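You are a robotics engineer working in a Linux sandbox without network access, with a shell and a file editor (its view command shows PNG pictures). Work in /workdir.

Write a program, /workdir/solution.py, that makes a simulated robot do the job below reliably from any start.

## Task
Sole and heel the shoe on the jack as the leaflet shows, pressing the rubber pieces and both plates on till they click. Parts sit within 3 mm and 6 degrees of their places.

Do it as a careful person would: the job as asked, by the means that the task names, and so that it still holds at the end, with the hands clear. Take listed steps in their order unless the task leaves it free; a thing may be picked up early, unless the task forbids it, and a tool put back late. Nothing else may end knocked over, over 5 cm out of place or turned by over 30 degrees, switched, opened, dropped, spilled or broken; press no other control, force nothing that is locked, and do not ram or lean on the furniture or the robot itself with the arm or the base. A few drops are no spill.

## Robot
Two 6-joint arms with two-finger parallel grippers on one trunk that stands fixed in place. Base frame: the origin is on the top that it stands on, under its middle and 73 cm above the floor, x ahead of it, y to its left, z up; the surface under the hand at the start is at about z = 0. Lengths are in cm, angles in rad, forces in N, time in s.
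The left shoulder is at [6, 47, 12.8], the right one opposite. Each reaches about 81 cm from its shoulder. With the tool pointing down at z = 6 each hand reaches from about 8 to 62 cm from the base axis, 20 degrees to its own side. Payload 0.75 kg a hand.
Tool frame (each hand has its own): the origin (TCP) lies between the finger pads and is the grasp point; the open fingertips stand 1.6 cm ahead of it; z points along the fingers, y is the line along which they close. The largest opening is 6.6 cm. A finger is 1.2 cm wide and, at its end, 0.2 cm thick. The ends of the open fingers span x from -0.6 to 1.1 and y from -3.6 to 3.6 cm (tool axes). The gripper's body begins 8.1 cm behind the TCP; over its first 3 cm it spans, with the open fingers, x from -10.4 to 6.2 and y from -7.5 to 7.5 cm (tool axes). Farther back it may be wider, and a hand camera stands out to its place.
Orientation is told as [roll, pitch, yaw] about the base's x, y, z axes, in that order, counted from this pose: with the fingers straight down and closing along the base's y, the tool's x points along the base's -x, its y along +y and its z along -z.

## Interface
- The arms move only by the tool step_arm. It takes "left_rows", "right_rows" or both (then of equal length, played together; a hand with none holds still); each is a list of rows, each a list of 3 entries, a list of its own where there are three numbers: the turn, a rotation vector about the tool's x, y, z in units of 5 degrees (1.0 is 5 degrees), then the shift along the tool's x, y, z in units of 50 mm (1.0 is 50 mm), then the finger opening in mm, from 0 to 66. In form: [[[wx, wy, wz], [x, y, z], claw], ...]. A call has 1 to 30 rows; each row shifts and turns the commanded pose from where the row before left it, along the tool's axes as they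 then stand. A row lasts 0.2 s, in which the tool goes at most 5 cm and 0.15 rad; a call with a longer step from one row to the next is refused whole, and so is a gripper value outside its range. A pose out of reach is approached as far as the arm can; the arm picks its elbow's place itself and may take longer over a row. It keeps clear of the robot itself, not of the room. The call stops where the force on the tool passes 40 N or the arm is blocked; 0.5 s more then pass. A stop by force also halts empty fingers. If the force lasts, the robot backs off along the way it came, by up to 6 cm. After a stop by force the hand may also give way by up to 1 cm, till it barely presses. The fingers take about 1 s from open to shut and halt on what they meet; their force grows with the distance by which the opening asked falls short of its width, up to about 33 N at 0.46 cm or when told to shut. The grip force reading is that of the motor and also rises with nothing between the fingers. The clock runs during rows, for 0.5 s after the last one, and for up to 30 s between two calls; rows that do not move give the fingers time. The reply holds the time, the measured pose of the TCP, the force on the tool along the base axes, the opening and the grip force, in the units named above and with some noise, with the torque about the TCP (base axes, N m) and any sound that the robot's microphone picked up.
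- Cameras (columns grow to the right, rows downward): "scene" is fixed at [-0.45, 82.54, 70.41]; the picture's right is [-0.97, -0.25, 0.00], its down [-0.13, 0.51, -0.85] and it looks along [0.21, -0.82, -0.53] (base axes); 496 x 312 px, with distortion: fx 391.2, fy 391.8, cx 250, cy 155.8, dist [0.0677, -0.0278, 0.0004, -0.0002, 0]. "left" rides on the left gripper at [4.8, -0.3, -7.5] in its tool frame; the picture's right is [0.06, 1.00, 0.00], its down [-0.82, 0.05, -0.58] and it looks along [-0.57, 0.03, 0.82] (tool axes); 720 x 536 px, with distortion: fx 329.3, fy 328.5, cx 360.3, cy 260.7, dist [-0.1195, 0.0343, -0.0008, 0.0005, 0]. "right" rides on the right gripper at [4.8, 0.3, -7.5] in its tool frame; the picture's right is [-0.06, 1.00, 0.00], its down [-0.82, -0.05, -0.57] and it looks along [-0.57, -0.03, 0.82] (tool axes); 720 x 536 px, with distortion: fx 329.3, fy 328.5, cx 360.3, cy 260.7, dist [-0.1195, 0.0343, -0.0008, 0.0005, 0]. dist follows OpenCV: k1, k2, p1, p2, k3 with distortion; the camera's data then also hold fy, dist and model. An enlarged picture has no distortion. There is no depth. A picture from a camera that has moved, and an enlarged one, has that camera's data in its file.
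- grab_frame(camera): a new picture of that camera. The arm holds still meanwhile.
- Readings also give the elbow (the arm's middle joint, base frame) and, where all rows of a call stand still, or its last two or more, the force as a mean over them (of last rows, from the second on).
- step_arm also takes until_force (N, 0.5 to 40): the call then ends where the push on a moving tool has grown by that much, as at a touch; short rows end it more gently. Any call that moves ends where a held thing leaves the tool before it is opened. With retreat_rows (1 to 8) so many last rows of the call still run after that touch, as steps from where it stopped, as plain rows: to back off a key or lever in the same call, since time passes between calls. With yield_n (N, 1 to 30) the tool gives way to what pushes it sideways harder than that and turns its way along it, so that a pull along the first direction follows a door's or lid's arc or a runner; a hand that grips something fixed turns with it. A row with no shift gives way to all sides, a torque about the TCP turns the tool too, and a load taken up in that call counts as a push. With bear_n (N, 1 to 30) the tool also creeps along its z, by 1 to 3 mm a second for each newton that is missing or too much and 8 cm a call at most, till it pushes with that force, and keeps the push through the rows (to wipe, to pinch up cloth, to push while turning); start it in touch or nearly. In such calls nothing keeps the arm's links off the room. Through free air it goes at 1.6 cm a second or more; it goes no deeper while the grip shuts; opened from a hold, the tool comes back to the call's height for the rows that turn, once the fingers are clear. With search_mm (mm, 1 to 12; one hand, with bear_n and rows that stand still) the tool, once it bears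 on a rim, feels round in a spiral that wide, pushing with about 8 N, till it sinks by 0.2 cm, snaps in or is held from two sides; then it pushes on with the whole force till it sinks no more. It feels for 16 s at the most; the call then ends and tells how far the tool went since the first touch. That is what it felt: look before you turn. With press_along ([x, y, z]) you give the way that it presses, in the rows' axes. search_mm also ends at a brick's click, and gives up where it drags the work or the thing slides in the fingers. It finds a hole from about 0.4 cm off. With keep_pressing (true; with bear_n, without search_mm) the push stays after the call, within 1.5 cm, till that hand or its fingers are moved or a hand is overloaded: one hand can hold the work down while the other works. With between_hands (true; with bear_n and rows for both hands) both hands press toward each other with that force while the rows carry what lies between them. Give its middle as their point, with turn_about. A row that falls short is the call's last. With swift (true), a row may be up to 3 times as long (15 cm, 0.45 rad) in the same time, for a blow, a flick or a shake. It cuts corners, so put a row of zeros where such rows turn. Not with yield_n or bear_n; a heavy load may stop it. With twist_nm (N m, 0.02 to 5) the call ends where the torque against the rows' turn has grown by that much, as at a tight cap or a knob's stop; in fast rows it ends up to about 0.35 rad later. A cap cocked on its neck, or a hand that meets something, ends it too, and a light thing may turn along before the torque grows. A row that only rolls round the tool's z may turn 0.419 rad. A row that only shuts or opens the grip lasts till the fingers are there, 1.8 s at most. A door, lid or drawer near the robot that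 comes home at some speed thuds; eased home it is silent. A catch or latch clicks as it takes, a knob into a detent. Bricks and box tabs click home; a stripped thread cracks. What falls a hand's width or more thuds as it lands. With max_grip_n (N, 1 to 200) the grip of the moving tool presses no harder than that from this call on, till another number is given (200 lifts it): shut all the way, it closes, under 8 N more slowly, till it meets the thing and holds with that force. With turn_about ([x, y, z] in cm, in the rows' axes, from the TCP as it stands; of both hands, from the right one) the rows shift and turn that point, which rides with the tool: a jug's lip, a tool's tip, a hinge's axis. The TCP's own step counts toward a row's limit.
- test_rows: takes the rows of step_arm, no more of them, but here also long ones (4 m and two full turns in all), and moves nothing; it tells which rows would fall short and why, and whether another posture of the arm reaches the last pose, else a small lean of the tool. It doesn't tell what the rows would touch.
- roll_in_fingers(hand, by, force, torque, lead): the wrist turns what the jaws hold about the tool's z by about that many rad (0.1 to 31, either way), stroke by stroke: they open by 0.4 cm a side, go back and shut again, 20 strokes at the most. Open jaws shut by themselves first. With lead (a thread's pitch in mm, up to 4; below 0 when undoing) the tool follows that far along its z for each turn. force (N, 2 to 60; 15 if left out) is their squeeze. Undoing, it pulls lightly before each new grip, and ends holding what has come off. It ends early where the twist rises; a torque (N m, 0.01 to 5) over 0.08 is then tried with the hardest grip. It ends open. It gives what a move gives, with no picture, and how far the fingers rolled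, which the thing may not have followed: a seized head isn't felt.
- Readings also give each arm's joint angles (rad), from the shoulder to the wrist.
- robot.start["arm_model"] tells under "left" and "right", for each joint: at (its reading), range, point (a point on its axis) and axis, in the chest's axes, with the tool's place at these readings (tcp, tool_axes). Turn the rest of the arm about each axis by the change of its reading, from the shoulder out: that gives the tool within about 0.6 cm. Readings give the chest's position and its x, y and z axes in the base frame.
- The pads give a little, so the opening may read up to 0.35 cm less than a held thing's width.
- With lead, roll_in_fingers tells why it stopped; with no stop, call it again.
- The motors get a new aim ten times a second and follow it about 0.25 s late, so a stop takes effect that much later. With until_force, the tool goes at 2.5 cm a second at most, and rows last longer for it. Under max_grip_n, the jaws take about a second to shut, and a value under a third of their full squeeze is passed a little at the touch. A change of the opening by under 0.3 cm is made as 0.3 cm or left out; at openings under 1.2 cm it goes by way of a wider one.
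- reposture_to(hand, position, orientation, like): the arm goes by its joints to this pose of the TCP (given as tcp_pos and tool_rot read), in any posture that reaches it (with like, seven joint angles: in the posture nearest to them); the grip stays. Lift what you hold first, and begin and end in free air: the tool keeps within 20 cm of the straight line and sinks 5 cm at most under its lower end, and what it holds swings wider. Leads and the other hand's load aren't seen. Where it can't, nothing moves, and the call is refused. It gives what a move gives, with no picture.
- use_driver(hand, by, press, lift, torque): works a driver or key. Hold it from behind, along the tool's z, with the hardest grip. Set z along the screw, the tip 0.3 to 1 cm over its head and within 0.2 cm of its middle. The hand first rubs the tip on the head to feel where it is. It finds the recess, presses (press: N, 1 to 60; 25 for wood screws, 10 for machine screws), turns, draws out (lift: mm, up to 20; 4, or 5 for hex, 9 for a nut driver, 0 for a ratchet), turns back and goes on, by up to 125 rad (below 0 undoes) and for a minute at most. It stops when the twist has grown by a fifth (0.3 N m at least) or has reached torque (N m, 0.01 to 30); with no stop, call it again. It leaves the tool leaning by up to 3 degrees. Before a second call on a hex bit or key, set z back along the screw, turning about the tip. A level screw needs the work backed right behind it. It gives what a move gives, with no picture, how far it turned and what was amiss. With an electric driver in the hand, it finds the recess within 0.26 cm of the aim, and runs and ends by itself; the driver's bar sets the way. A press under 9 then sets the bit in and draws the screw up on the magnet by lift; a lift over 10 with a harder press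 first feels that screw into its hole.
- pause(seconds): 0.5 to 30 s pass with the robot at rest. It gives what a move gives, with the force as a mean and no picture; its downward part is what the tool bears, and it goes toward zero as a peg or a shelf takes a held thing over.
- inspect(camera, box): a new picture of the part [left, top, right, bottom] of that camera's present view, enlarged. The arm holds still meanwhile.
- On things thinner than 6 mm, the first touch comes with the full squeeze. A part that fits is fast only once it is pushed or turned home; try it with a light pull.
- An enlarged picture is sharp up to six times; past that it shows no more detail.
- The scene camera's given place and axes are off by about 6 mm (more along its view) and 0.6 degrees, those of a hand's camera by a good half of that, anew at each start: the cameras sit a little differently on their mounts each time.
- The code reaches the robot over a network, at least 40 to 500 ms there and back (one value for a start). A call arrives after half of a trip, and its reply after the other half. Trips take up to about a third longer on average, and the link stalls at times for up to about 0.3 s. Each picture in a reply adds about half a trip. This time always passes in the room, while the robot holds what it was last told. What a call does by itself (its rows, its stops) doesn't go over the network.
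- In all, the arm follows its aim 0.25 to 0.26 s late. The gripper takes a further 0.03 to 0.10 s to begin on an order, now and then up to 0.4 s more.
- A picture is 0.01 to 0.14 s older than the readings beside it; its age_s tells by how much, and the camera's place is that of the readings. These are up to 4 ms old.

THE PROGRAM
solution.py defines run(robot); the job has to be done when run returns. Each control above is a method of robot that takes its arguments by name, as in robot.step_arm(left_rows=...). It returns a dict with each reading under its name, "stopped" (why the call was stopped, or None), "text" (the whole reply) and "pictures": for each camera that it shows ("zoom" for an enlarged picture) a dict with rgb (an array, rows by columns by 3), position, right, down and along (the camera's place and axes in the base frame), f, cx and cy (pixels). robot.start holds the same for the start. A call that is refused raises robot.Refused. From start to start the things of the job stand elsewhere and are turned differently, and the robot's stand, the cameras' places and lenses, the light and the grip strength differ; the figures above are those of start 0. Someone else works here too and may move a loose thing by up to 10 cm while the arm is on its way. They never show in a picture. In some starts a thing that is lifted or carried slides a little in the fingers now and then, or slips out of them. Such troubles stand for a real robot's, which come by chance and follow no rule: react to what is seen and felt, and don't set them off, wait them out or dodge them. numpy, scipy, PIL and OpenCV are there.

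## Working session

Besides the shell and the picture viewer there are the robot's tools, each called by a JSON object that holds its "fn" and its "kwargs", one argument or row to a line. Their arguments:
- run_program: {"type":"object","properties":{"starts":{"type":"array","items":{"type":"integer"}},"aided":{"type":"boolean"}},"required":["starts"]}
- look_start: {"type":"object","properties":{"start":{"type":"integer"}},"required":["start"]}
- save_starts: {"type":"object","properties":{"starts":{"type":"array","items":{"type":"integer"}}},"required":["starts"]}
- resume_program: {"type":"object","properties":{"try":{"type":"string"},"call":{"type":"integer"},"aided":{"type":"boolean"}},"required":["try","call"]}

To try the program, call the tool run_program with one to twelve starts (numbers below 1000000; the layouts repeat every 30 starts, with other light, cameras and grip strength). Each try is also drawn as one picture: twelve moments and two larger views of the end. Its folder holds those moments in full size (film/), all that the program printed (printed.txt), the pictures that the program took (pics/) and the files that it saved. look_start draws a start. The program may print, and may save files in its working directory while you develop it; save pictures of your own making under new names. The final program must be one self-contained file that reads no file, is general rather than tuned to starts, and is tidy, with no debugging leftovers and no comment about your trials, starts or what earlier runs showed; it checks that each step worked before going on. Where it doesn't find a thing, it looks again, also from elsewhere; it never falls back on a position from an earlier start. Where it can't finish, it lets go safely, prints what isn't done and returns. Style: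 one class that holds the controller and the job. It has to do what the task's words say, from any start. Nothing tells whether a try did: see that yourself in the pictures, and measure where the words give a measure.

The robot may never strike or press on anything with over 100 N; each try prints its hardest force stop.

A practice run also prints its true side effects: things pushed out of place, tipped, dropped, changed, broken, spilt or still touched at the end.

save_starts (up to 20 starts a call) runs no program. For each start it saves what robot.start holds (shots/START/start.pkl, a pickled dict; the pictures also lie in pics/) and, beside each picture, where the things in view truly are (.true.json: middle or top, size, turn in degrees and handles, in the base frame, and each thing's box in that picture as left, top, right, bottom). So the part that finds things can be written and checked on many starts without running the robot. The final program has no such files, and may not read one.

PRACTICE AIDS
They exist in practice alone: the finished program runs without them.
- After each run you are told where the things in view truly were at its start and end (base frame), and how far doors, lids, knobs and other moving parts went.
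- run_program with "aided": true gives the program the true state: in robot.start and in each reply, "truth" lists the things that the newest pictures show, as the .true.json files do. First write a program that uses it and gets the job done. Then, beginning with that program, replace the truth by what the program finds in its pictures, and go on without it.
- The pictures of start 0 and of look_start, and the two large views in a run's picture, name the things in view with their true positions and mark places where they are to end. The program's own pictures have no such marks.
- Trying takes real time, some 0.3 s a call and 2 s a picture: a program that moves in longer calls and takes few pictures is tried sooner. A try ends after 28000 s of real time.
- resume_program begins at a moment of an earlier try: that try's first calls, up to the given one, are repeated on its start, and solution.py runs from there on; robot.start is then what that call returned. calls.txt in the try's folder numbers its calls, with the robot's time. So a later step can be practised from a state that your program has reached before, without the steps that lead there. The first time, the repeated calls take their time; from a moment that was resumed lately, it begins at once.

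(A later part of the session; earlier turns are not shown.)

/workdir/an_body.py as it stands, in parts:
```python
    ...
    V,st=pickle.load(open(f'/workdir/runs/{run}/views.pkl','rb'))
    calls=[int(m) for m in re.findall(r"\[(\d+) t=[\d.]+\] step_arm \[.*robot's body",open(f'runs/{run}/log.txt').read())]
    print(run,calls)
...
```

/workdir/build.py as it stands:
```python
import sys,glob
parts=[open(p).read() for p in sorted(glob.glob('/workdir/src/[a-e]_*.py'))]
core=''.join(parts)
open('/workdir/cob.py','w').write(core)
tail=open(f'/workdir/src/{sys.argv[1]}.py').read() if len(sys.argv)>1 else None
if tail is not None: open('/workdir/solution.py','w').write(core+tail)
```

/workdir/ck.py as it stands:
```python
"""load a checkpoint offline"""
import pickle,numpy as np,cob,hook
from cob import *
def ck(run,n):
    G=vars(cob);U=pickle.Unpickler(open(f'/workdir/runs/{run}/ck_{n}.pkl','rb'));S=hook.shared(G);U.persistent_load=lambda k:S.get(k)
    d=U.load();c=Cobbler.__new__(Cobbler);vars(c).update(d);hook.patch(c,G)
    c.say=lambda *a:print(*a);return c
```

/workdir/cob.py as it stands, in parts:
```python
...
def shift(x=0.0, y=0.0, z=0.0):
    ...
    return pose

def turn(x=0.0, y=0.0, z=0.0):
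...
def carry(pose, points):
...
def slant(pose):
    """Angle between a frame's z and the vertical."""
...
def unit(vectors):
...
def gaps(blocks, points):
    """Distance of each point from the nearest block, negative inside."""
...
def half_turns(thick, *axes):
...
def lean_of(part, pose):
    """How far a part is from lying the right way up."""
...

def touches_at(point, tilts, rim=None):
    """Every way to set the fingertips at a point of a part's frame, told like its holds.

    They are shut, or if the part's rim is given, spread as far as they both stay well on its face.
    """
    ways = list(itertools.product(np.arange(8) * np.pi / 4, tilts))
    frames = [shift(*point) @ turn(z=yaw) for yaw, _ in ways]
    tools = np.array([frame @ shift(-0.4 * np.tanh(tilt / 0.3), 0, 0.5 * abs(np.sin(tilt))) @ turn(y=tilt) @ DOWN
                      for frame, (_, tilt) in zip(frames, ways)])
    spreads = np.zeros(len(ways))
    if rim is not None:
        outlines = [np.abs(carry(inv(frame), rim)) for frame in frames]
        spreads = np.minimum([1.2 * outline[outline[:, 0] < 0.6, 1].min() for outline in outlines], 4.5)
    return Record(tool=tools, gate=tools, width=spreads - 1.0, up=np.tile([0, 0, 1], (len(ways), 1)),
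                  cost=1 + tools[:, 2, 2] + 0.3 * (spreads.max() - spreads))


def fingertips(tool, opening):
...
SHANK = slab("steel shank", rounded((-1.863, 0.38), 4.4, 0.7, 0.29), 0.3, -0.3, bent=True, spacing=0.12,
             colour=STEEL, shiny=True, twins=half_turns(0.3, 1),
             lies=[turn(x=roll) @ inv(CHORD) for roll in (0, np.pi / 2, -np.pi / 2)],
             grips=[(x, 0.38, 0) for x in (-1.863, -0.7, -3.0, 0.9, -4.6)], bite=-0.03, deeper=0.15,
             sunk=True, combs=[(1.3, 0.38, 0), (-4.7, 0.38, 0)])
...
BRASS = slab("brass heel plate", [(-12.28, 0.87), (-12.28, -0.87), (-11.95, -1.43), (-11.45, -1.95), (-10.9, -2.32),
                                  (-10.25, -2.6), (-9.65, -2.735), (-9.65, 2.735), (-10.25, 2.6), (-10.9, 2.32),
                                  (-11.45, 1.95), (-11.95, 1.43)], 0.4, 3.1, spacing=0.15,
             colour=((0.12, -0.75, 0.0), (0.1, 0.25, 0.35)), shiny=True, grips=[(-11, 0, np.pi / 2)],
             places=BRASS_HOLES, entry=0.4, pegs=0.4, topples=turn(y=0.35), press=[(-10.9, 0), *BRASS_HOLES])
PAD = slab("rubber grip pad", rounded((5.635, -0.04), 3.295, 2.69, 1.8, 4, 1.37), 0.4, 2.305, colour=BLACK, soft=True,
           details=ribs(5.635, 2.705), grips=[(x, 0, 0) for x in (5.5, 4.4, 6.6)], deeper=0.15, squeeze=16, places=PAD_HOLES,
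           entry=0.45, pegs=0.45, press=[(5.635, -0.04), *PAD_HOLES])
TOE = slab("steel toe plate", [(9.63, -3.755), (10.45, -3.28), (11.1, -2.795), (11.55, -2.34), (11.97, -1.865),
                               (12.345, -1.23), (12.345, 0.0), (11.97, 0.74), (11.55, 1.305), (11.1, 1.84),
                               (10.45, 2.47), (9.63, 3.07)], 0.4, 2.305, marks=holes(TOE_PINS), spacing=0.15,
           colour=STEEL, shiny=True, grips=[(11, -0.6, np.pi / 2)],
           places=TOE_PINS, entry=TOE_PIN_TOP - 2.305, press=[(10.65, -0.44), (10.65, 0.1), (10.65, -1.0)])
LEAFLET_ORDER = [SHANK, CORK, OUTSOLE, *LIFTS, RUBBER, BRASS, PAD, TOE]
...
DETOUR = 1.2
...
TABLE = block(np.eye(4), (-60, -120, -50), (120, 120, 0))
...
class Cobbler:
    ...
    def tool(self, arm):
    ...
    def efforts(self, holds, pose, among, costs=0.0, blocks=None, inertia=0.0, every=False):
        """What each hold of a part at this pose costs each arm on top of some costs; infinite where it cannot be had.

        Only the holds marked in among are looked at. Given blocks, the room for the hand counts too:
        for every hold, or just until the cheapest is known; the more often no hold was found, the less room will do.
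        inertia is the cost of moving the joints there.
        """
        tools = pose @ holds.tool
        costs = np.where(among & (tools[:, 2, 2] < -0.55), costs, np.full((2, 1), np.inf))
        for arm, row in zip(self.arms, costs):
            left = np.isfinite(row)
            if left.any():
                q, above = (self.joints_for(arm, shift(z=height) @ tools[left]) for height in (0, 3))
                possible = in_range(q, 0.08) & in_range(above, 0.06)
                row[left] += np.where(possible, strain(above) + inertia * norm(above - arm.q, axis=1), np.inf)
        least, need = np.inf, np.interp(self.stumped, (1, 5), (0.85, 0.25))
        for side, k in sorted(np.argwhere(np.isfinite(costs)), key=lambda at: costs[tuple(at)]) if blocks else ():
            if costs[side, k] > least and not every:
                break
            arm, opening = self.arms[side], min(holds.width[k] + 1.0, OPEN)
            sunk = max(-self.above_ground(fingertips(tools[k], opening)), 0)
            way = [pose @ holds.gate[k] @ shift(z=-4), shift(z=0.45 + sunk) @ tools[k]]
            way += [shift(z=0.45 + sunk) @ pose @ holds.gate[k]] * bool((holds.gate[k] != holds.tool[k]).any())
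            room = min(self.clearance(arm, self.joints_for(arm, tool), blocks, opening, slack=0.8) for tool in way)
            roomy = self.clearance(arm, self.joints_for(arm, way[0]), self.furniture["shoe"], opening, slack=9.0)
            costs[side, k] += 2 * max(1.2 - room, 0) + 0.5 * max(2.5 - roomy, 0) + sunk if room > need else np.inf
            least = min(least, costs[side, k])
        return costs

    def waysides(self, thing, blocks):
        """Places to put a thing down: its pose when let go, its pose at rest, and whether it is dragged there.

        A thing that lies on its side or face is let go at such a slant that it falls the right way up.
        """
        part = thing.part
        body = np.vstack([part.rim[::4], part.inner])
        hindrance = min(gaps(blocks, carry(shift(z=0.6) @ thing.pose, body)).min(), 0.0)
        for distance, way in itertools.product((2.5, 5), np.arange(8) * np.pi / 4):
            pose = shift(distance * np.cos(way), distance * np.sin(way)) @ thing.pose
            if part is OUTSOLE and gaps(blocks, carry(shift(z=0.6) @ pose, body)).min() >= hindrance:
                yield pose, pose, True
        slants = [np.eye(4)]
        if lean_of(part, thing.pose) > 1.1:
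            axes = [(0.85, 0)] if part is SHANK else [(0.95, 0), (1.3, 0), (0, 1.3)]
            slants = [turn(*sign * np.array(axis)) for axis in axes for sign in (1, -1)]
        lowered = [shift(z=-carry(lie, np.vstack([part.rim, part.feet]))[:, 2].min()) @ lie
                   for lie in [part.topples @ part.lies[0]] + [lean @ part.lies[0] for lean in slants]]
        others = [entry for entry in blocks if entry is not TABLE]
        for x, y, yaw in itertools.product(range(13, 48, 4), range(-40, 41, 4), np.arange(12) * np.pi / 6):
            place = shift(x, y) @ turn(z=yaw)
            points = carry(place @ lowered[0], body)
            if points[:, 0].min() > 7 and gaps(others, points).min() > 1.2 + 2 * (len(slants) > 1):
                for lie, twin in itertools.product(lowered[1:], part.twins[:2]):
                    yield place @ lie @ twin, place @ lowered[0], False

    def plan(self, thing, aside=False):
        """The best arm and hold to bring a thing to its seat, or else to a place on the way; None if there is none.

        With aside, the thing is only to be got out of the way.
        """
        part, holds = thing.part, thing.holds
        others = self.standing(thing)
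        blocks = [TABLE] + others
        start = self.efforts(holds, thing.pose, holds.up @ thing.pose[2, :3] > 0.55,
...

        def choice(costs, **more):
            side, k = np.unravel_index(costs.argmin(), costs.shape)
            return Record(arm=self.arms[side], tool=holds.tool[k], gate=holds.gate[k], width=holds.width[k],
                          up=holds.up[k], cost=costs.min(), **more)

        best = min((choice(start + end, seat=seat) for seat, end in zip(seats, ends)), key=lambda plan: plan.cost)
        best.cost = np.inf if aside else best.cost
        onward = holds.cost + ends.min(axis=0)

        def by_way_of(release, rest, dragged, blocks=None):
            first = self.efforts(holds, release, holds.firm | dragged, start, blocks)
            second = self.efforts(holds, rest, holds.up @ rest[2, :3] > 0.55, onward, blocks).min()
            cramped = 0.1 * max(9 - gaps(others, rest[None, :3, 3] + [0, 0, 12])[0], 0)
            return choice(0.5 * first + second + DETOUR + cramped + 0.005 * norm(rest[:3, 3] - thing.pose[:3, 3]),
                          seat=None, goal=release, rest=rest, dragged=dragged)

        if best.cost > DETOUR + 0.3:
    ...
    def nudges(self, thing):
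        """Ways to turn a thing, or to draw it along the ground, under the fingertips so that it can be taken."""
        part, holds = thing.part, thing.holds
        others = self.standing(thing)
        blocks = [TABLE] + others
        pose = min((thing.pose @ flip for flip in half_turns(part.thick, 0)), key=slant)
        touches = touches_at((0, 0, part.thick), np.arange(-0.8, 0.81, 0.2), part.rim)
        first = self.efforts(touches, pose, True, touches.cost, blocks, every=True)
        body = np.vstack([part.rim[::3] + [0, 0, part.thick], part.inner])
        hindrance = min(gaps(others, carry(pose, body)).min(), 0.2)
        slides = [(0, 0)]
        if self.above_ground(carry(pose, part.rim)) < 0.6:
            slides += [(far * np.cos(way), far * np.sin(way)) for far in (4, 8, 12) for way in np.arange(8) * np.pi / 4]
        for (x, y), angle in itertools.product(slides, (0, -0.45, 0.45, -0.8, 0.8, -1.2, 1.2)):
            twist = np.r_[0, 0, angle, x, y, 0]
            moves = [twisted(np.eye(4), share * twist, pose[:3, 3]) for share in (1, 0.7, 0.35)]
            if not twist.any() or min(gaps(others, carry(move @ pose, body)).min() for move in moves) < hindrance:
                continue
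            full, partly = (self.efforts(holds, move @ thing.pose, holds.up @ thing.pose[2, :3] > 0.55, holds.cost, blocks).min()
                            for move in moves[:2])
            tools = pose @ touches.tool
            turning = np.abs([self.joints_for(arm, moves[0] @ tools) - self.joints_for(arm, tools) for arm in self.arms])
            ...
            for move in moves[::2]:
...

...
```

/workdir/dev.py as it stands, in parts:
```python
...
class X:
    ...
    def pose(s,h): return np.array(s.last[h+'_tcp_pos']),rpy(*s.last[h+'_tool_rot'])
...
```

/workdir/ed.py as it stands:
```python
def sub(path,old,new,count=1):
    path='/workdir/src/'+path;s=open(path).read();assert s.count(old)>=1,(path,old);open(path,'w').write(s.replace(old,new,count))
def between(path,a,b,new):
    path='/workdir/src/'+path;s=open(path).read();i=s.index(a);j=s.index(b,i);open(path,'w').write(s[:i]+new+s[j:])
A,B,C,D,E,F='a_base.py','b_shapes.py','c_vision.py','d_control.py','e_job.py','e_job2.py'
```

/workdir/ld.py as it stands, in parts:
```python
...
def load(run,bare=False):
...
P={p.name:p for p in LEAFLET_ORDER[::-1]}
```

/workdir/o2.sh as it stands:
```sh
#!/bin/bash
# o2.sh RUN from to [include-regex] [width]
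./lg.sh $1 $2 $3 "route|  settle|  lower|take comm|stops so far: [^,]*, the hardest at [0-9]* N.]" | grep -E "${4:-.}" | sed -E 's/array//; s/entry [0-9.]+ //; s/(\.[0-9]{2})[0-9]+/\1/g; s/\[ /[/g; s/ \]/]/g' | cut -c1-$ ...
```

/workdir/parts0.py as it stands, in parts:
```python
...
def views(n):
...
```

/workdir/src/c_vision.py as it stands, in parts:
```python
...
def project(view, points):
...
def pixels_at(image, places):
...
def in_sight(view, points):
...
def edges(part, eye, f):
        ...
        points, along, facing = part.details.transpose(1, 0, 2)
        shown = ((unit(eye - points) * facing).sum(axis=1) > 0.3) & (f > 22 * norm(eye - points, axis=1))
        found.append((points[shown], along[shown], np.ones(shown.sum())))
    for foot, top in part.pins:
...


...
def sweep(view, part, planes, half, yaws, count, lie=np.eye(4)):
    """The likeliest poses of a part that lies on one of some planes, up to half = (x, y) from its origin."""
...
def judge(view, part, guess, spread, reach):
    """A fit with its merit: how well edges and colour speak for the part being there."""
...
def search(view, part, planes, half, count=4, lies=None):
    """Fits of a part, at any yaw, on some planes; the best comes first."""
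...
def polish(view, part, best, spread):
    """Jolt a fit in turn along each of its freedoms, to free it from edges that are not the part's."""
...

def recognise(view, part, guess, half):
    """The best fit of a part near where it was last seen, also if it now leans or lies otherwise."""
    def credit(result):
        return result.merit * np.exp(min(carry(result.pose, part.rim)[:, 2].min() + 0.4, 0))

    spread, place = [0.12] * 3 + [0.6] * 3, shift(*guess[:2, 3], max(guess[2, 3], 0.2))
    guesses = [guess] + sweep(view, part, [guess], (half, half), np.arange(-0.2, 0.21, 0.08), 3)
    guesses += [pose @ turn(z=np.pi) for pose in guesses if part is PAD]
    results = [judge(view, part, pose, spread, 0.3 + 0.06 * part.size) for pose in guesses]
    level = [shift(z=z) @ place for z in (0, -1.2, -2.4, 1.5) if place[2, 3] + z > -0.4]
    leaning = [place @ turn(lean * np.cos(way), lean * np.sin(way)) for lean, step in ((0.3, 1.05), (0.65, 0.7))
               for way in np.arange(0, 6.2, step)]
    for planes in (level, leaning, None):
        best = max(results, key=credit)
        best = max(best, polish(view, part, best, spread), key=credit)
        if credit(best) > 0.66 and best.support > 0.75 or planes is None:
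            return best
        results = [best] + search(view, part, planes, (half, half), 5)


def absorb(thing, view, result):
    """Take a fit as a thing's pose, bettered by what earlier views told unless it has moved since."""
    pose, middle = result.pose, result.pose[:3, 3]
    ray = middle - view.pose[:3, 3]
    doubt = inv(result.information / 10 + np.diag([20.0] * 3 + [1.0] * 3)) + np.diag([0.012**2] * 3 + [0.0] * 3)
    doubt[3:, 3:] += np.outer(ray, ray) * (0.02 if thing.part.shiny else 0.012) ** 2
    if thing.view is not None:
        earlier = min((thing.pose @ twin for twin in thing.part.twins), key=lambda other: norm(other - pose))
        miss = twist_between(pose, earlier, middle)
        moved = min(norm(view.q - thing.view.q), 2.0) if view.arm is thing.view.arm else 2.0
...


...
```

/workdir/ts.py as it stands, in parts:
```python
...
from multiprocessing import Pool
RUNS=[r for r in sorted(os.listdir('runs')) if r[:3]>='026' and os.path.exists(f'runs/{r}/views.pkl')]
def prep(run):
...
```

```bash
cd /workdir && ./lg.sh 041_start110 552 562 | cut -c1-170; grep -n "def feel" -A22 src/d_control.py | grep -v "self.say"; grep -n "def give" -A8 src/d_control.py; python sv.py 041_start110 118 119 120 122; ./o2.sh 041_start93 380 520 "HALT|examine.*brass|assign brass|on shoe|plan|gripped" 150 | head -24
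```

```text
[552] examine 118 rubber grip pad merit .81 sup .82 seen 1.00 [21.305 12.189 .756] slant 13.4
[552] nudge left [ . . . -4. . .] cost .32 opening 4.0 [ . .199 -.98 ]
[552] route 5 .14
[555] examine 119 rubber grip pad merit .82 sup .83 seen 1.00 [21.292 12.195 .703] slant 13.2
[560] lower [ .007 .008 -.002 .004 .078 -.817] [-5.3 15.3 16.1]
[561] nudged [ .002 .001 -.001 -4.053 -.101 -.129] [ .8 -1.3 1.7]
[562] plan rubber grip pad left cost .81 tilt 14 [-.969 . .219] w 5.38 
[562] route 3 .00
345:    def feel(self, arm, tool):
346-        """Lower the hand till it lightly touches what is at about this pose; gives how much higher that is."""
347-        depth = 0.2 + 0.6 * self.give(arm)
348-        return self.lower(arm, shift(z=-depth) @ tool) - depth
349-
350-    def relax(self, arm):
351-        """Command the hand to where it is, so that it no longer pushes."""
352-        self.follow(arm, [arm.q], learn=False)
353-
354-    def grip(self, arm, opening, **options):
355-        arm.opening = float(np.clip(opening, 0, OPEN))
356-        if abs(arm.opening - arm.gap) > 0.1 or options:
357-            self.send(arm, [(np.eye(4), arm.opening)], **options)
358-
359-    # ------------------------------------------------------------------------ looking
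360-
361-    def photo(self, arm, around=None, bare=False):
362-        """A picture by the hand's camera, enlarged to some points if they are given."""
363-        height, width = arm.lens["rgb"].shape[:2]
364-        box = [0, 0, width, height]
365-        if around is not None:
366-            local = carry(inv(self.tool(arm) @ arm.mount), around)
367-            ray = np.clip(local[:, :2] / np.maximum(local[:, 2:], 0.5), -1.3, 1.3)
341:    def give(self, arm):
342-        """How far the command must lie under what the hand touches for it to press with 10 N."""
343-        return 0.1 + 0.4 * (norm((self.tool(arm)[:3, 3] - shoulder(arm.side))[:2]) / 50) ** 2
344-
345-    def feel(self, arm, tool):
346-        """Lower the hand till it lightly touches what is at about this pose; gives how much higher that is."""
347-        depth = 0.2 + 0.6 * self.give(arm)
348-        return self.lower(arm, shift(z=-depth) @ tool) - depth
349-
[395] plan brass heel plate right cost 1.72 tilt 14 [-. -.26 .21] w 2.63 ('via', ([13. , 12. , .4]), False)
[398] examine 82 brass heel plate merit .92 sup .92 seen 1.00 [28.52 -32.68 1.74] slant .6
[400] examine 83 brass heel plate merit .87 sup .89 seen 1.00 [28.47 -32.70 1.66] slant .2
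[402] examine 84 brass heel plate merit .91 sup .91 seen 1.00 [28.49 -32.67 1.72] slant .9
[405] gripped 2.55 2.62 [.00 -.00 -. .02 .01 .02] [1.7 .2 6.2]
[412] plan brass heel plate left cost .13 tilt 0 [. -. .1] w 2.63 
[416] examine 85 brass heel plate merit .79 sup .79 seen 1.00 [12.80 11.92 .21] slant 20.9
[418] examine 86 brass heel plate merit .90 sup .92 seen 1.00 [12.86 11.94 .25] slant 22.6
[418] plan brass heel plate left cost .38 tilt 0 [. -. .1] w 2.63 
[421] examine 87 brass heel plate merit .90 sup .91 seen 1.00 [12.84 12.01 .25] slant 23.9
[423] examine 88 brass heel plate merit .90 sup .91 seen 1.00 [12.80 12.03 .26] slant 22.5
[425] examine 89 brass heel plate merit .83 sup .84 seen 1.00 [12.81 12.04 .23] slant 20.5
[431] gripped 2.57 2.62 [-.00 -.00 .00 -.06 -.03 .03] [-1.9 3.7 4.]
[432] HALT the brass heel plate has slipped out
[437] assign brass heel plate .89 [9.66 12.04 1.13] 5
[437] plan brass heel plate left cost .42 tilt 7 [-. -.15 .16] w 2.63 
[440] examine 91 brass heel plate merit .88 sup .89 seen 1.00 [9.25 12.03 -.38] slant 5.1
[442] examine 92 brass heel plate merit .88 sup .89 seen 1.00 [9.19 12.00 -.26] slant 1.1
[442] plan brass heel plate left cost .94 tilt 21 [-. -.33 .27] w 2.63 
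[444] examine 93 brass heel plate merit .49 sup .87 seen 1.00 [9.26 11.79 -.36] slant 1.0
[446] examine 94 brass heel plate merit .64 sup .92 seen 1.00 [9.36 11.80 -.36] slant .7
[448] examine 95 brass heel plate merit .53 sup .91 seen 1.00 [9.32 11.84 -.29] slant .8
[456] gripped 2.55 2.62 [-. .00 -.00 -.04 .00 .00] [.4 3.3 3.1]
[458] HALT the brass heel plate has slipped out
```

View /workdir/v/a.png

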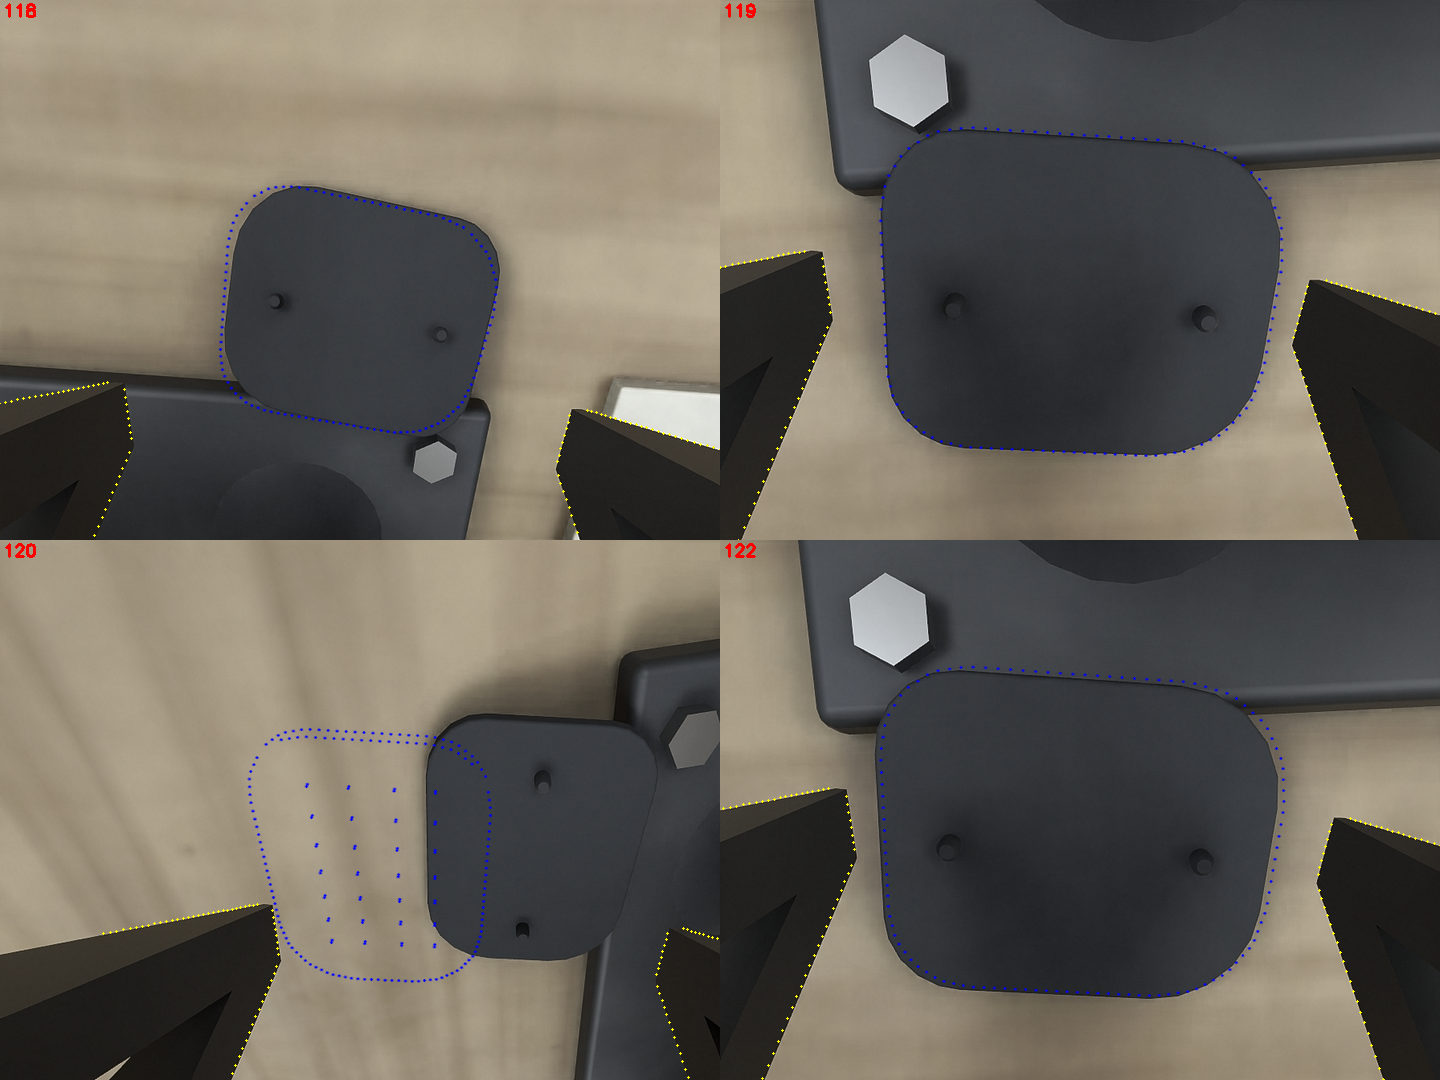

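```bash
cd /workdir && ./o2.sh 041_start93 456 520 "HALT|examine.*brass|assign brass|on shoe|plan|gripped|thud" 150 | head -12; python sv.py 041_start93 89 91 92 93 94 95;  grep -c . runs/041_start93/log.txt; grep -n "^def half_turns" -B1 -A3 src/b_shapes.py | head -3
```

```text
[456] gripped 2.55 2.62 [-. .00 -.00 -.04 .00 .00] [.4 3.3 3.1]
 [458] step_arm ['heard: thud', 'stopped in row 18 (left hand): the held thing left the tool; the commanded pose is now the measured one']
[458] HALT the brass heel plate has slipped out
[463] on shoe 96 merit .43 colour .87 [4.96 6.94 -.17]
[465] assign brass heel plate .75 [39.03 8.10 1.22] 10
[465] plan brass heel plate left cost .61 tilt 7 [-. -.15 .16] w 2.63 
[468] examine 98 brass heel plate merit .88 sup .91 seen 1.00 [39.02 7.94 .57] slant 20.1
[470] examine 99 brass heel plate merit .94 sup .94 seen 1.00 [38.93 7.92 .41] slant 27.7
[472] examine 100 brass heel plate merit .86 sup .88 seen 1.00 [39.08 7.93 .61] slant 21.2
[479] gripped 2.55 2.62 [. -.00 .00 -.00 .00 .08] [-2.8 2.9 4.9]
[515] plan rubber grip pad left cost .17 tilt 14 [.13 -. .21] w 5.38 
640
137-
138:def half_turns(thick, *axes):
139-    return [np.eye(4)] + [shift(z=thick / 2) @ turn(*np.pi * np.eye(3)[axis]) @ shift(z=-thick / 2) for axis in axes]
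```

View /workdir/v/a.png

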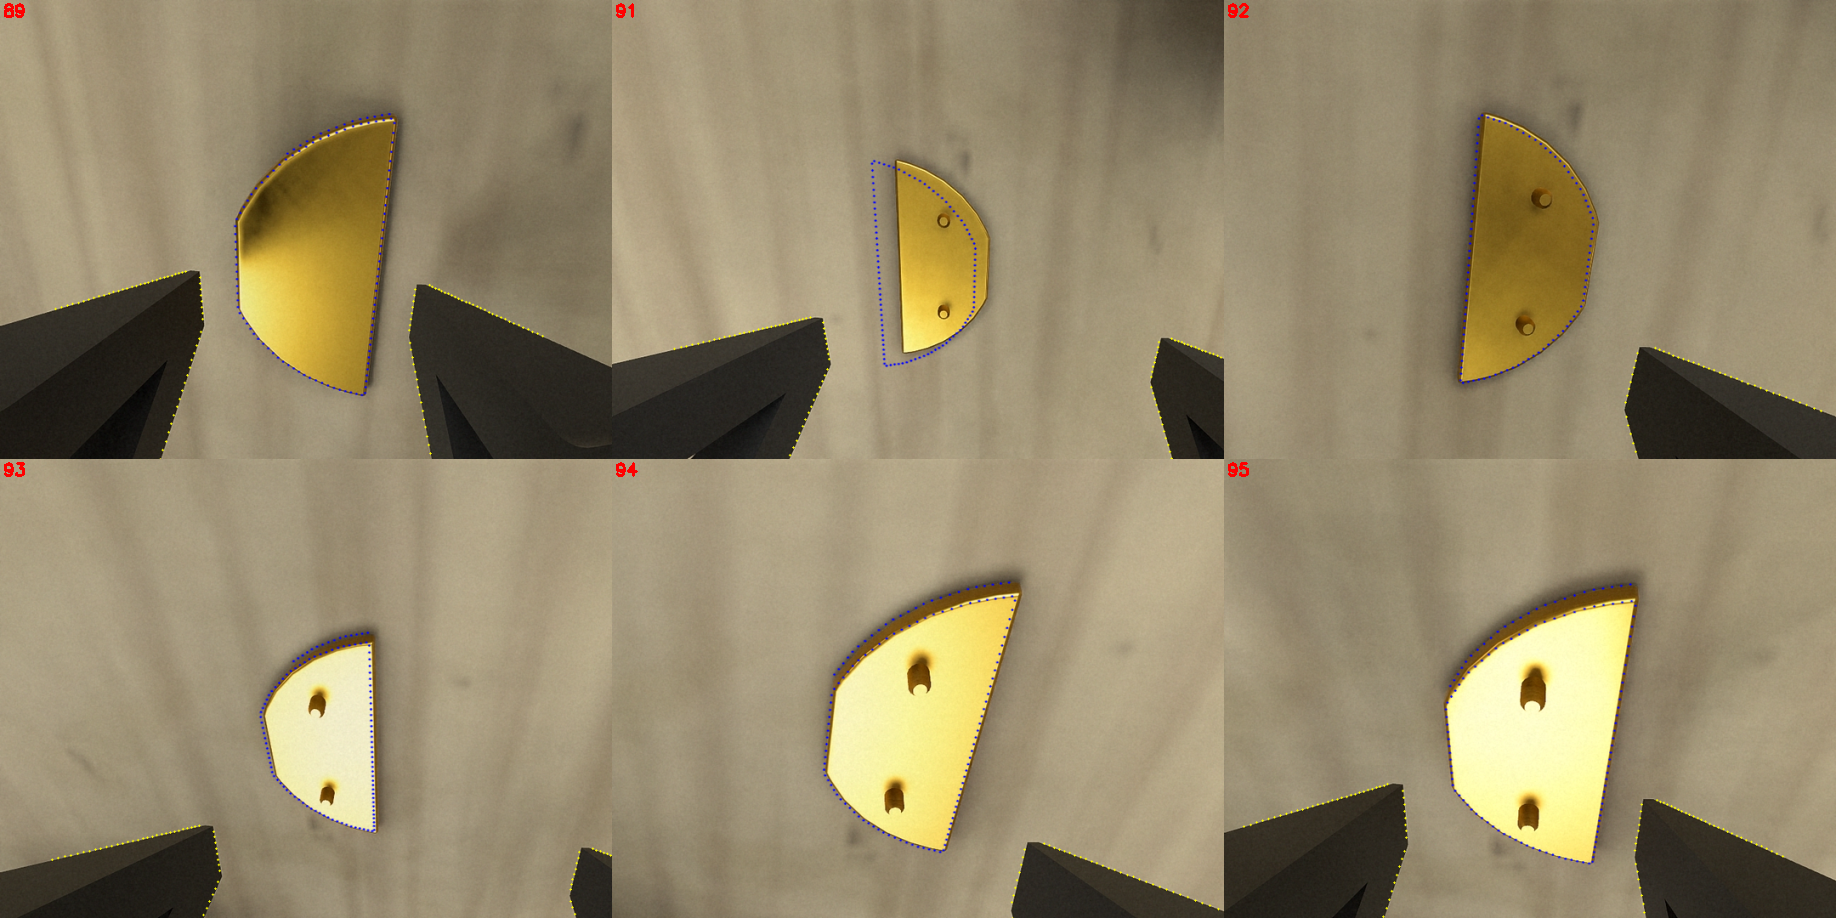

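```bash
cd /workdir && cat > e2.py <<'E'
from ed import *
sub(C,'''        shown = ((unit(eye - points) * facing).sum(axis=1) > 0.3) & (f > 22 * norm(eye - points, axis=1))
''','''        shown = ((unit(eye - points) * facing).sum(axis=1) > 0.3) & (f > 22 * norm(eye - points, axis=1)) & (eye[2] > 0)
''')
sub(C,'''def recognise(view''','''def peg_contrast(view, part, pose):
    """How much darker both pegs of a part that lies on its face are than the plain beside them; nan if hidden."""
    patch = np.array([(x, y, 0) for x, y in itertools.product(np.linspace(-0.28, 0.28, 15), repeat=2)])
    contrasts = []
    for peg in part.feet * [1, 1, 0.4]:
        patches = [carry(pose, patch + peg + [0, aside, 0]) for aside in (0, -0.85 * np.copysign(1, peg[1]))]
        dark, plain = (np.quantile(pixels_at(view.image, project(view, points)).sum(axis=2), 0.03) for points in patches)
        contrasts.append(np.log((plain + 9) / (dark + 9)) if in_sight(view, np.vstack(patches)).all() else np.nan)
    return np.min(contrasts)


def recognise(view''')
E
PYTHONPATH=. python e2.py && python build.py x_first && cat > t.py <<'E'
from ld import *
import os,re,sys
from multiprocessing import Pool
RUNS=[r for r in sorted(os.listdir('runs')) if r[:3]>='032' and os.path.exists(f'runs/{r}/views.pkl')]
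def one(run):
    V,st=load(run);byn={v.n:v for v in V};o={}
    for l in open(f'runs/{run}/log.txt'):
        m=re.search(r'examine (\d+) (brass heel plate|rubber grip pad|steel toe plate) merit (\S+)',l)
        if not m or float(m[3])<.45 or int(m[1]) not in byn: continue
        v=byn[int(m[1])];part=P[m[2]];g=v.things[LEAFLET_ORDER.index(part)]
        if g is None: continue
        r=recognise(v,part,g,2.5);F=half_turns(part.thick,0)[1]
        if part.pegs: s='%.2f'%peg_contrast(v,part,r.pose@F)
        else:
            sp=[.12]*3+[.6]*3;q=polish(v,part,judge(v,part,r.pose@F,sp,.4),sp);s='%.0f/%.0f'%(100*r.support,100*q.support)
        o.setdefault(m[2].split()[1],[]).append(s.replace('0.','.'))
    return run,o
with Pool(2) as p:
    for run,o in p.imap(one,RUNS):
        print(run[:3]+run[9:],' | '.join(k+' '+' '.join(x[:22]) for k,x in o.items()),flush=True)
E
time python t.py
```

```text
03214 grip -.06 -.03 -.03 .00 -.01 -.02 -.03 -.11 .03 -.03 .08 -.15 -.05 .03 -.08 | toe 88/56 81/67 84/59 80/66 80/65 93/68 86/64 82/69 87/56 88/56 90/68
0323 heel -.06 -.01 -.06 .00 -.10 -.06 .01 -.02 -.00 -.04 -.13 -.07 -.15 -.19 -.08 -.33 -.01 -.06 -.08 -.07 -.10 .07 | grip -.01 .02 -.02 .01 -.02 .08 .00 -.01 .01 -.00 .00 .05 -.03 -.05 .01 | toe 76/69 77/68 76/66
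03344 
03353 
03444 grip .03 -.02 -.01 | toe 89/60 82/70 82/69 83/67
03453 heel -.01 -.04 -.07 -.07 | grip -.08 -.08 -.04 -.02 .01 -.02 | toe 84/65 76/61 82/64 82/65 74/74 82/66 81/60 77/62 79/75 82/75 76/67 77/69 87/61 77/67 80/67 83/63
03530 heel -.12 -.09 -.18 -.06 -.02 .05 -.06 -.05 -.06 -.01 -.01 -.13 -.08 -.06 -.03 -.03 -.02 -.01 -.03 -.02 -.04 | grip -.07 -.05 .02 | toe 46/46 87/57 79/70 81/66 89/59 81/66 84/67 87/65 82/66 78/69 81/71 78/69 77/71 54/54
03548 heel -.11 -.07 -.20 -.07 .01 -.05 .00 -.04 -.04 -.03 -.01 -.03 -.02 -.06 | grip .02 -.03 -.00 -.04 .07 -.00 -.00 -.05 -.04 | toe 90/60 85/74 81/69 82/64 87/51 82/50 84/52 82/73 84/71 87/52 85/52 84/51 87/53 82/50 85/53 83/49 88/56 79/56 87/55 83/50 87/52 81/58
03637 heel -.08 -.03 -.19 -.03 .02 -.00 -.05 -.06 | grip -.05 -.00 -.08
03660 
03778 heel -.06 -.01 -.09 -.02 .01 -.06 -.04 -.07 | grip -.00 -.02 -.08 | toe 83/60 72/62 81/62 82/64
03790 heel -.12 -.05 -.23 -.04 -.06 -.19 -.21 -.22 | grip -.05 -.01 -.12 | toe 85/62 76/66 82/69 82/69
03865 heel -.11 -.05 -.15 -.04 -.05 -.02 -.05 -.07 | grip -.04 .01 -.02 | toe 74/72 73/63 83/67 74/69
03872 heel -.03 -.03 -.12 .02 -.00 -.01 -.02 -.04 | grip -.10 -.07 .02 | toe 77/70 74/66 77/68 73/67
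03876 grip -.07 .03 -.03 .01 | toe 79/57 75/60 77/62 76/57
03880 heel -.07 nan -.13 -.13 -.05 -.07 -.10 -.08 | grip -.05 -.05 -.01 -.02 -.03 | toe 84/76 81/63 82/62 87/61 82/67 80/61 80/58 85/63 80/69 81/62 83/59 86/76 82/66 81/61 81/63 88/57 80/72 85/65 74/62
039106 heel -.08 -.12 -.20 -.01 .01 -.01 -.01 -.03 | grip -.01 -.03 -.12 | toe 74/65 77/62 85/69 79/71
03995 heel -.10 -.04 -.13 .02 .03 -.02 -.03 -.10 | grip -.02 -.05 -.07 | toe 82/69 77/63 81/68 82/71
04095 
041104 heel -.07 -.04 -.10 -.03 -.04 -.18 -.19 -.58 | grip .00 .00 -.03 | toe 79/66 79/64 84/66 84/66
041110 heel -.14 -.06 -.19 -.05 -.10 -.03 -.07 -.07 | grip .01 .03 -.19 .04 .00 -.04 -.11 -.03 -.19 -.20 -.23 -.02 -.03 -.07 .37 .65 nan .60 .76 nan .69 nan | toe 78/62 79/68 82/63 81/60
04193 heel -.04 .00 -.03 -.01 -.07 -.04 -.00 -.02 .84 .71 1.39 1.36 1.45 -.02 -.06 -.08 | grip .04 -.03 -.05 | toe 80/64 76/67 78/67 82/70
04194 
real	3m25.899s
user	6m9.284s
sys	0m7.324s
```

```bash
cd /workdir && cat > e2.py <<'E'
from ed import *
between(C,'''def recognise(view''','''def absorb(''','''def recognise(view, part, guess, half):
    """The best fit of a part near where it was last seen, also if it now leans or lies otherwise."""
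    def credit(result):
        turned_over = part is TOE and result.pose[2, 2] * guess[2, 2] < 0
        return result.merit * np.exp(min(carry(result.pose, part.rim)[:, 2].min() + 0.4, 0)) - 0.04 * turned_over

    spread, place = [0.12] * 3 + [0.6] * 3, shift(*guess[:2, 3], max(guess[2, 3], 0.2))
    guesses = [guess] + sweep(view, part, [guess], (half, half), np.arange(-0.2, 0.21, 0.08), 3)
    guesses += [pose @ turn(z=np.pi) for pose in guesses if part is PAD]
    results = [judge(view, part, pose, spread, 0.3 + 0.06 * part.size) for pose in guesses]
    level = [shift(z=z) @ place for z in (0, -1.2, -2.4, 1.5) if place[2, 3] + z > -0.4]
    leaning = [place @ turn(lean * np.cos(way), lean * np.sin(way)) for lean, step in ((0.3, 1.05), (0.65, 0.7))
               for way in np.arange(0, 6.2, step)]
    flip = half_turns(part.thick, 0)[1]
    for planes in (level, leaning, None):
        rivals = [max(results, key=credit)]
        rivals += [judge(view, part, rivals[0].pose @ flip, spread, 0.4)] if part is TOE else []
        best = max(rivals + [polish(view, part, rival, spread) for rival in rivals], key=credit)
        if credit(best) > 0.66 and best.support > 0.75 or planes is None:
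            break
        results = [best] + search(view, part, planes, (half, half), 5)
    if part.pegs:
        upward, downward = sorted((best.pose, best.pose @ flip), key=slant)
        contrast = peg_contrast(view, part, downward)
        best.pose = downward if contrast > 0.22 or np.isnan(contrast) and guess[2, 2] < 0 else upward
    return best


''')
between(F,'''        slants = [np.eye(4)]
''','''        others = [entry for entry in blocks if entry is not TABLE]''','''        slants = [(0.0, 0.0)]
        if lean_of(part, thing.pose) > 1.1:
            steps = [(0.85, 0.0)] + [(1.2, 1.5), (1.33, 0.0)] * (part is not SHANK)
            slants = [(sign * angle, drop) for angle, drop in steps for sign in (1, -1)]
        axis = np.array([1.0, 0, 0]) if part is SHANK else turn(z=part.grips[0][2])[:3, 1]
        lowered = [shift(z=drop - carry(lie @ part.lies[0], np.vstack([part.rim, part.feet]))[:, 2].min()) @ lie @ part.lies[0]
                   for lie, drop in [(part.topples, 0.0)] + [(turn(*angle * axis), drop) for angle, drop in slants]]
''')
sub(F,'''        costs = np.where(among & (tools[:, 2, 2] < -0.55), costs''','''        flattest = -0.3 if abs(pose[2, 2]) < 0.5 else -0.55
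        costs = np.where(among & (tools[:, 2, 2] < flattest), costs''')
sub(B,'''def touches_at(point, tilts, rim=None):''','''def touches_at(point, tilts, rim=None, pegs=()):''')
sub(B,'''    They are shut, or if the part's rim is given, spread as far as they both stay well on its face.
''','''    They are shut, or if the part's rim is given, spread as far as they both stay well on its face and off its pegs.
''')
sub(B,'''for outline in outlines], 4.5)
''','''for outline in outlines], 4.5)
        for k, frame in enumerate(frames):
            spreads[k] = min([spreads[k]] + [max(2 * abs(y) - 1.4, 0) for x, y, _ in carry(inv(frame), np.reshape(pegs, (-1, 3)))
                                             if abs(x) < 1.1])
''')
sub(F,'''        pose = min((thing.pose @ flip for flip in half_turns(part.thick, 0)), key=slant)
        touches = touches_at((0, 0, part.thick), np.arange(-0.8, 0.81, 0.2), part.rim)
''','''        pose = min((thing.pose @ flip for flip in half_turns(part.thick, 0)), key=slant)
        pegs = part.feet if thing.pose[2, 2] < 0 else ()
        touches = touches_at((0, 0, part.thick), np.arange(-0.8, 0.81, 0.2), part.rim, pegs)
''')
E
PYTHONPATH=. python e2.py && python build.py x_first && cat > t3.py <<'E'
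from ld import *
from ck import ck
import time
c=ck('041_start110',452)
for k,part in ((9,PAD),(8,BRASS),(10,TOE)):
  t=c.things[k];t.done=False;keep=t.pose
  for x,y,yaw in ((15,18,0),(15,18,1.5),(40,8,.7),(12,0,2.5),(38,-12,4)):
    t.pose=shift(x,y)@turn(z=yaw)@half_turns(part.thick,0)[1];t0=time.time()
    p=c.plan(t)
    if p is None: print(part.name,x,y,None,'%.0fs'%(time.time()-t0));continue
    print(part.name,x,y,p.arm.name,'%.2f'%p.cost,p.goal[:3,3],'slant %.0f pick %.0f release %.0f'%tuple(np.degrees([slant(p.goal),np.arccos(-(t.pose@p.tool)[2,2]),np.arccos(-(p.goal@p.tool)[2,2])])),'%.0fs'%(time.time()-t0),flush=True)
  t.pose=keep
E
timeout 560 python t3.py
```

```text
rubber grip pad 15 18 left 1.84 [13.  16.   3.2] slant 76 pick 41 release 63 6s
rubber grip pad 15 18 left 1.81 [13.  16.   3.2] slant 76 pick 41 release 63 10s
rubber grip pad 40 8 left 1.84 [45.  12.   3.2] slant 76 pick 41 release 63 7s
rubber grip pad 12 0 None 15s
rubber grip pad 38 -12 None 12s
brass heel plate 15 18 left 1.94 [17.    24.     2.643] slant 76 pick 41 release 63 11s
brass heel plate 15 18 left 1.82 [13.    16.     2.643] slant 76 pick 41 release 63 9s
brass heel plate 40 8 None 7s
brass heel plate 12 0 None 10s
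brass heel plate 38 -12 None 11s
steel toe plate 15 18 right 2.11 [ 37.    -16.      3.281] slant 76 pick 41 release 63 9s
steel toe plate 15 18 left 2.01 [13.     8.     3.272] slant 76 pick 41 release 63 7s
steel toe plate 40 8 None 3s
steel toe plate 12 0 None 4s
steel toe plate 38 -12 right 2.10 [ 41.    -12.      3.272] slant 76 pick 48 release 56 7s
```

```bash
cd /workdir && cat > e2.py <<'E'
from ed import *
between(F,'''        slants = [(0.0, 0.0)]
''','''    def plan(self''','''        def rested(lie, drop=0.0):
            lie = lie @ part.lies[0]
            return shift(z=drop - carry(lie, np.vstack([part.rim, part.rim + [0, 0, part.thick], part.feet]))[:, 2].min()) @ lie

        flat, lean = rested(part.topples), lean_of(part, thing.pose)
        ways = [(rested(np.eye(4)), flat)]
        if lean > 1.1:
            axis = np.array([1.0, 0, 0]) if part is SHANK else turn(z=part.grips[0][2])[:3, 1]
            slants = [(0.85, 0.0)] + [(1.2, 1.5), (1.33, 0.0)] * (part is not SHANK)
            ways = [(rested(turn(*sign * angle * axis), drop), flat) for angle, drop in slants for sign in (1, -1)]
            ways += [(rested(turn(x=np.pi)),) * 2] * bool(lean > 2.3)
        others = [entry for entry in blocks if entry is not TABLE]
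        for x, y, yaw in itertools.product(range(13, 48, 4), range(-40, 41, 4), np.arange(12) * np.pi / 6):
            place = shift(x, y) @ turn(z=yaw)
            points = carry(place @ flat, body)
            if points[:, 0].min() > 7 and gaps(others, points).min() > 1.2 + 2 * (lean > 1.1):
                for (release, rest), twin in itertools.product(ways, part.twins[:2]):
                    yield place @ release @ twin, place @ rest, False

''')
sub(F,'''        onward = holds.cost + ends.min(axis=0)
''','''        # From its face a thing is turned over with a hold that is tilted far.
        overturning = (holds.up[:, 2] < -0.9) & (holds.tool[:, 2, 2] < 0.76)
        onward = holds.cost + np.minimum(ends.min(axis=0), np.where(overturning, 2 * DETOUR, np.inf))
''')
sub(F,'''                yield pose, pose, True
        def rested''','''                yield pose, pose, True

        def rested''')
E
PYTHONPATH=. python e2.py && python build.py x_first && grep -n "^DETOUR" src/*.py; timeout 560 python t3.py
```

```text
src/d_control.py:7:DETOUR = 1.2
rubber grip pad 15 18 left 1.84 [13.  16.   3.2] slant 76 pick 41 release 63 5s
rubber grip pad 15 18 left 1.81 [13.  16.   3.2] slant 76 pick 41 release 63 10s
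rubber grip pad 40 8 left 1.84 [45.  12.   3.2] slant 76 pick 41 release 63 5s
rubber grip pad 12 0 right 5.43 [ 13.  -12.    0.4] slant 180 pick 28 release 28 4s
rubber grip pad 38 -12 right 4.64 [ 41.  -16.    0.4] slant 180 pick 21 release 21 3s
brass heel plate 15 18 left 1.94 [17.    24.     2.643] slant 76 pick 41 release 63 14s
brass heel plate 15 18 left 1.82 [13.    16.     2.643] slant 76 pick 41 release 63 12s
brass heel plate 40 8 left 4.53 [41.   8.   0.4] slant 180 pick 7 release 7 5s
brass heel plate 12 0 left 4.87 [13.  12.   0.4] slant 180 pick 14 release 14 5s
brass heel plate 38 -12 None 15s
steel toe plate 15 18 right 2.11 [ 37.    -16.      3.281] slant 76 pick 41 release 63 10s
steel toe plate 15 18 left 2.01 [13.     8.     3.272] slant 76 pick 41 release 63 6s
steel toe plate 40 8 left 4.55 [41.   8.   0.4] slant 180 pick 7 release 7 2s
steel toe plate 12 0 left 4.90 [13.  12.   0.4] slant 180 pick 21 release 21 3s
steel toe plate 38 -12 right 2.10 [ 41.    -12.      3.272] slant 76 pick 48 release 56 5s
```

```bash
cd /workdir && sed -n 44,75p hook.py | cut -c1-240; sed -n 1,3p runs/041_start93/calls.txt; grep -E "^ *43[2-7]\b" runs/041_start93/calls.txt | cut -c1-120; printf "041_start110 629\n041_start93 395 c.things[8].pose=shift(9.5,12,0)\n" > resume.txt; printf "110 9\n93 8\n" > order.txt
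```

```text
        def __init__(s,robot):
            s.views=[];s.t0=time.time();spy=Spy(robot)
            if 'left' in robot.start.get('pictures',{}) and robot.start['time']<.1: super().__init__(spy);s.resumed=False;return
            import glob
            tag=os.getcwd().split('_start')[1].split('_')[0];src=[l.split() for l in open('/workdir/resume.txt') if l.split()[0].split('_start')[1].split('_')[0]==tag][-1];s.extra=' '.join(src[2:])
            U=pickle.Unpickler(open(f'/workdir/runs/{src[0]}/ck_{src[1]}.pkl','rb'));S=shared(G)
            U.persistent_load=lambda k:S.get(k)
            d=U.load();spy.calls=d.pop('calls');vars(s).update(d);s.robot=spy;s.resumed=True
            patch(s,G)
            s.note(robot.start)
        def checkpoint(s,tag=''):
            s.note(s.robot.pause(seconds=.5)) if tag=='pause' else None
            d={k:v for k,v in vars(s).items() if k not in('robot','views','t0','assembly','resumed','extra')};d['calls']=s.robot.calls
            ids={id(v):k for k,v in shared(G).items()};ids.update({id(t.holds):'x' for t in s.things});keep={id(a.lens['rgb']) for a in s.arms}
            P=pickle.Pickler(open(f'ck_{s.robot.calls}.pkl','wb'))
            P.persistent_id=lambda o:ids.get(id(o)) or ('x' if isinstance(o,np.ndarray) and o.size>100000 and id(o) not in keep else None)
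            P.dump(d);s.say('CHECKPOINT',s.robot.calls,tag)
        halts=0;most=4
        def say(s,*a):
            log(f'[{s.robot.calls} t={s.robot.time:.0f} r={time.time()-s.t0:.0f}]',*a)
            s.halts=0 if a[0]=='CHECKPOINT' else s.halts+(a[0]=='HALT')
            if s.halts>s.most: raise RuntimeError('dev: too many halts')
        def photo(s,*a,**k):
            v=super().photo(*a,**k);v.n=len(s.views);v.rgb=s.robot.pic['rgb'];v.truth=s.robot.truth;v.call=s.robot.calls
            d=pack(v);d['shoe']=s.shoe;d['placed']=[([id(q) for q in G['LEAFLET_ORDER']].index(id(l.part)),l.pose) for l in s.layers[1:]];d['things']=[t.pose for t in s.things];s.views.append(d);return v
        def fit_on(s,thing):
            s.checkpoint(thing.part.name);return super().fit_on(thing)
        def save(s):
            st=dict(shoe=s.shoe,arms=[{k:v for k,v in vars(a).items() if k not in('held','local')} for a in s.arms],sightings=[{**vars(x),'arm':None} for x in s.sightings])
            pickle.dump((s.views,st),open('views.pkl','wb'))
    return Dev
1 1.1 s reposture_to
2 4.0 s step_arm
3 5.0 s reposture_to
432 938.1 s step_arm
433 940.0 s step_arm
434 941.1 s step_arm
435 942.2 s reposture_to
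436 947.1 s step_arm
437 947.5 s inspect
```

{"fn": "resume_program", "kwargs": {
  "try": "041_start110",
  "call": 629
}}

```text
start 110: the program ran to its end; ended at 1505 s after 41 calls; force stops 0; side effects: none; picture: runs/042_start110/film.png
truly, at the start (base frame, cm): steel shank middle [26.0, 35.6, 1.1], turned -104.0 degrees; cork filler middle [37.0, 32.5, 2.0], turned -90.0 degrees; leather outsole middle [45.2, 22.0, 1.4], turned -150.0 degrees; brown heel lift middle [19.9, -23.2, 2.1], turned -67.0 degrees; tan heel lift middle [28.5, -19.6, 2.1], turned -67.0 degrees; brown heel lift middle [32.1, -28.1, 2.1], turned -67.0 degrees; tan heel lift middle [23.4, -31.7, 2.1], turned -67.0 degrees; rubber heel piece middle [27.0, -40.2, 2.1], turned -67.0 degrees; brass heel plate middle [34.6, -34.1, 1.8], turned -67.0 degrees; steel toe plate middle [36.9, -39.4, 2.0], turned -67.0 degrees; rubber grip pad middle [37.0, 23.2, 2.2], turned -90.0 degrees; lasted shoe middle [27.5, 4.0, 10.3], turned -90.0 degrees; heel parts board middle [27.8, -30.0, 0.9], turned -67.0 degrees; sole parts board middle [31.0, 34.0, 1.8], turned -90.0 degrees; leaflet middle [59.2, -15.4, 13.3], turned -83.0 degrees
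truly, at the end (base frame, cm): steel shank middle [27.8, 5.9, 13.9], turned -91.0 degrees; cork filler middle [27.4, -1.8, 14.8], turned 89.0 degrees; leather outsole middle [27.5, 4.0, 14.4], turned -91.0 degrees; brown heel lift middle [27.6, 13.0, 14.0], turned -92.0 degrees; tan heel lift middle [27.6, 13.0, 14.5], turned -92.0 degrees; brown heel lift middle [27.6, 13.0, 15.0], turned -92.0 degrees; tan heel lift middle [27.6, 12.9, 15.5], turned -91.0 degrees; rubber heel piece middle [27.5, 13.0, 16.1], turned -90.0 degrees; brass heel plate middle [27.6, 15.0, 16.3], turned -91.0 degrees; steel toe plate middle [36.9, -39.4, 2.0], turned -67.0 degrees; rubber grip pad middle [20.8, 11.7, 1.0], turned -96.0 degrees; sole parts board middle [31.2, 33.9, 1.8], turned -90.0 degrees; heel parts board middle [27.8, -30.0, 0.9], turned -67.0 degrees
crashed []
```

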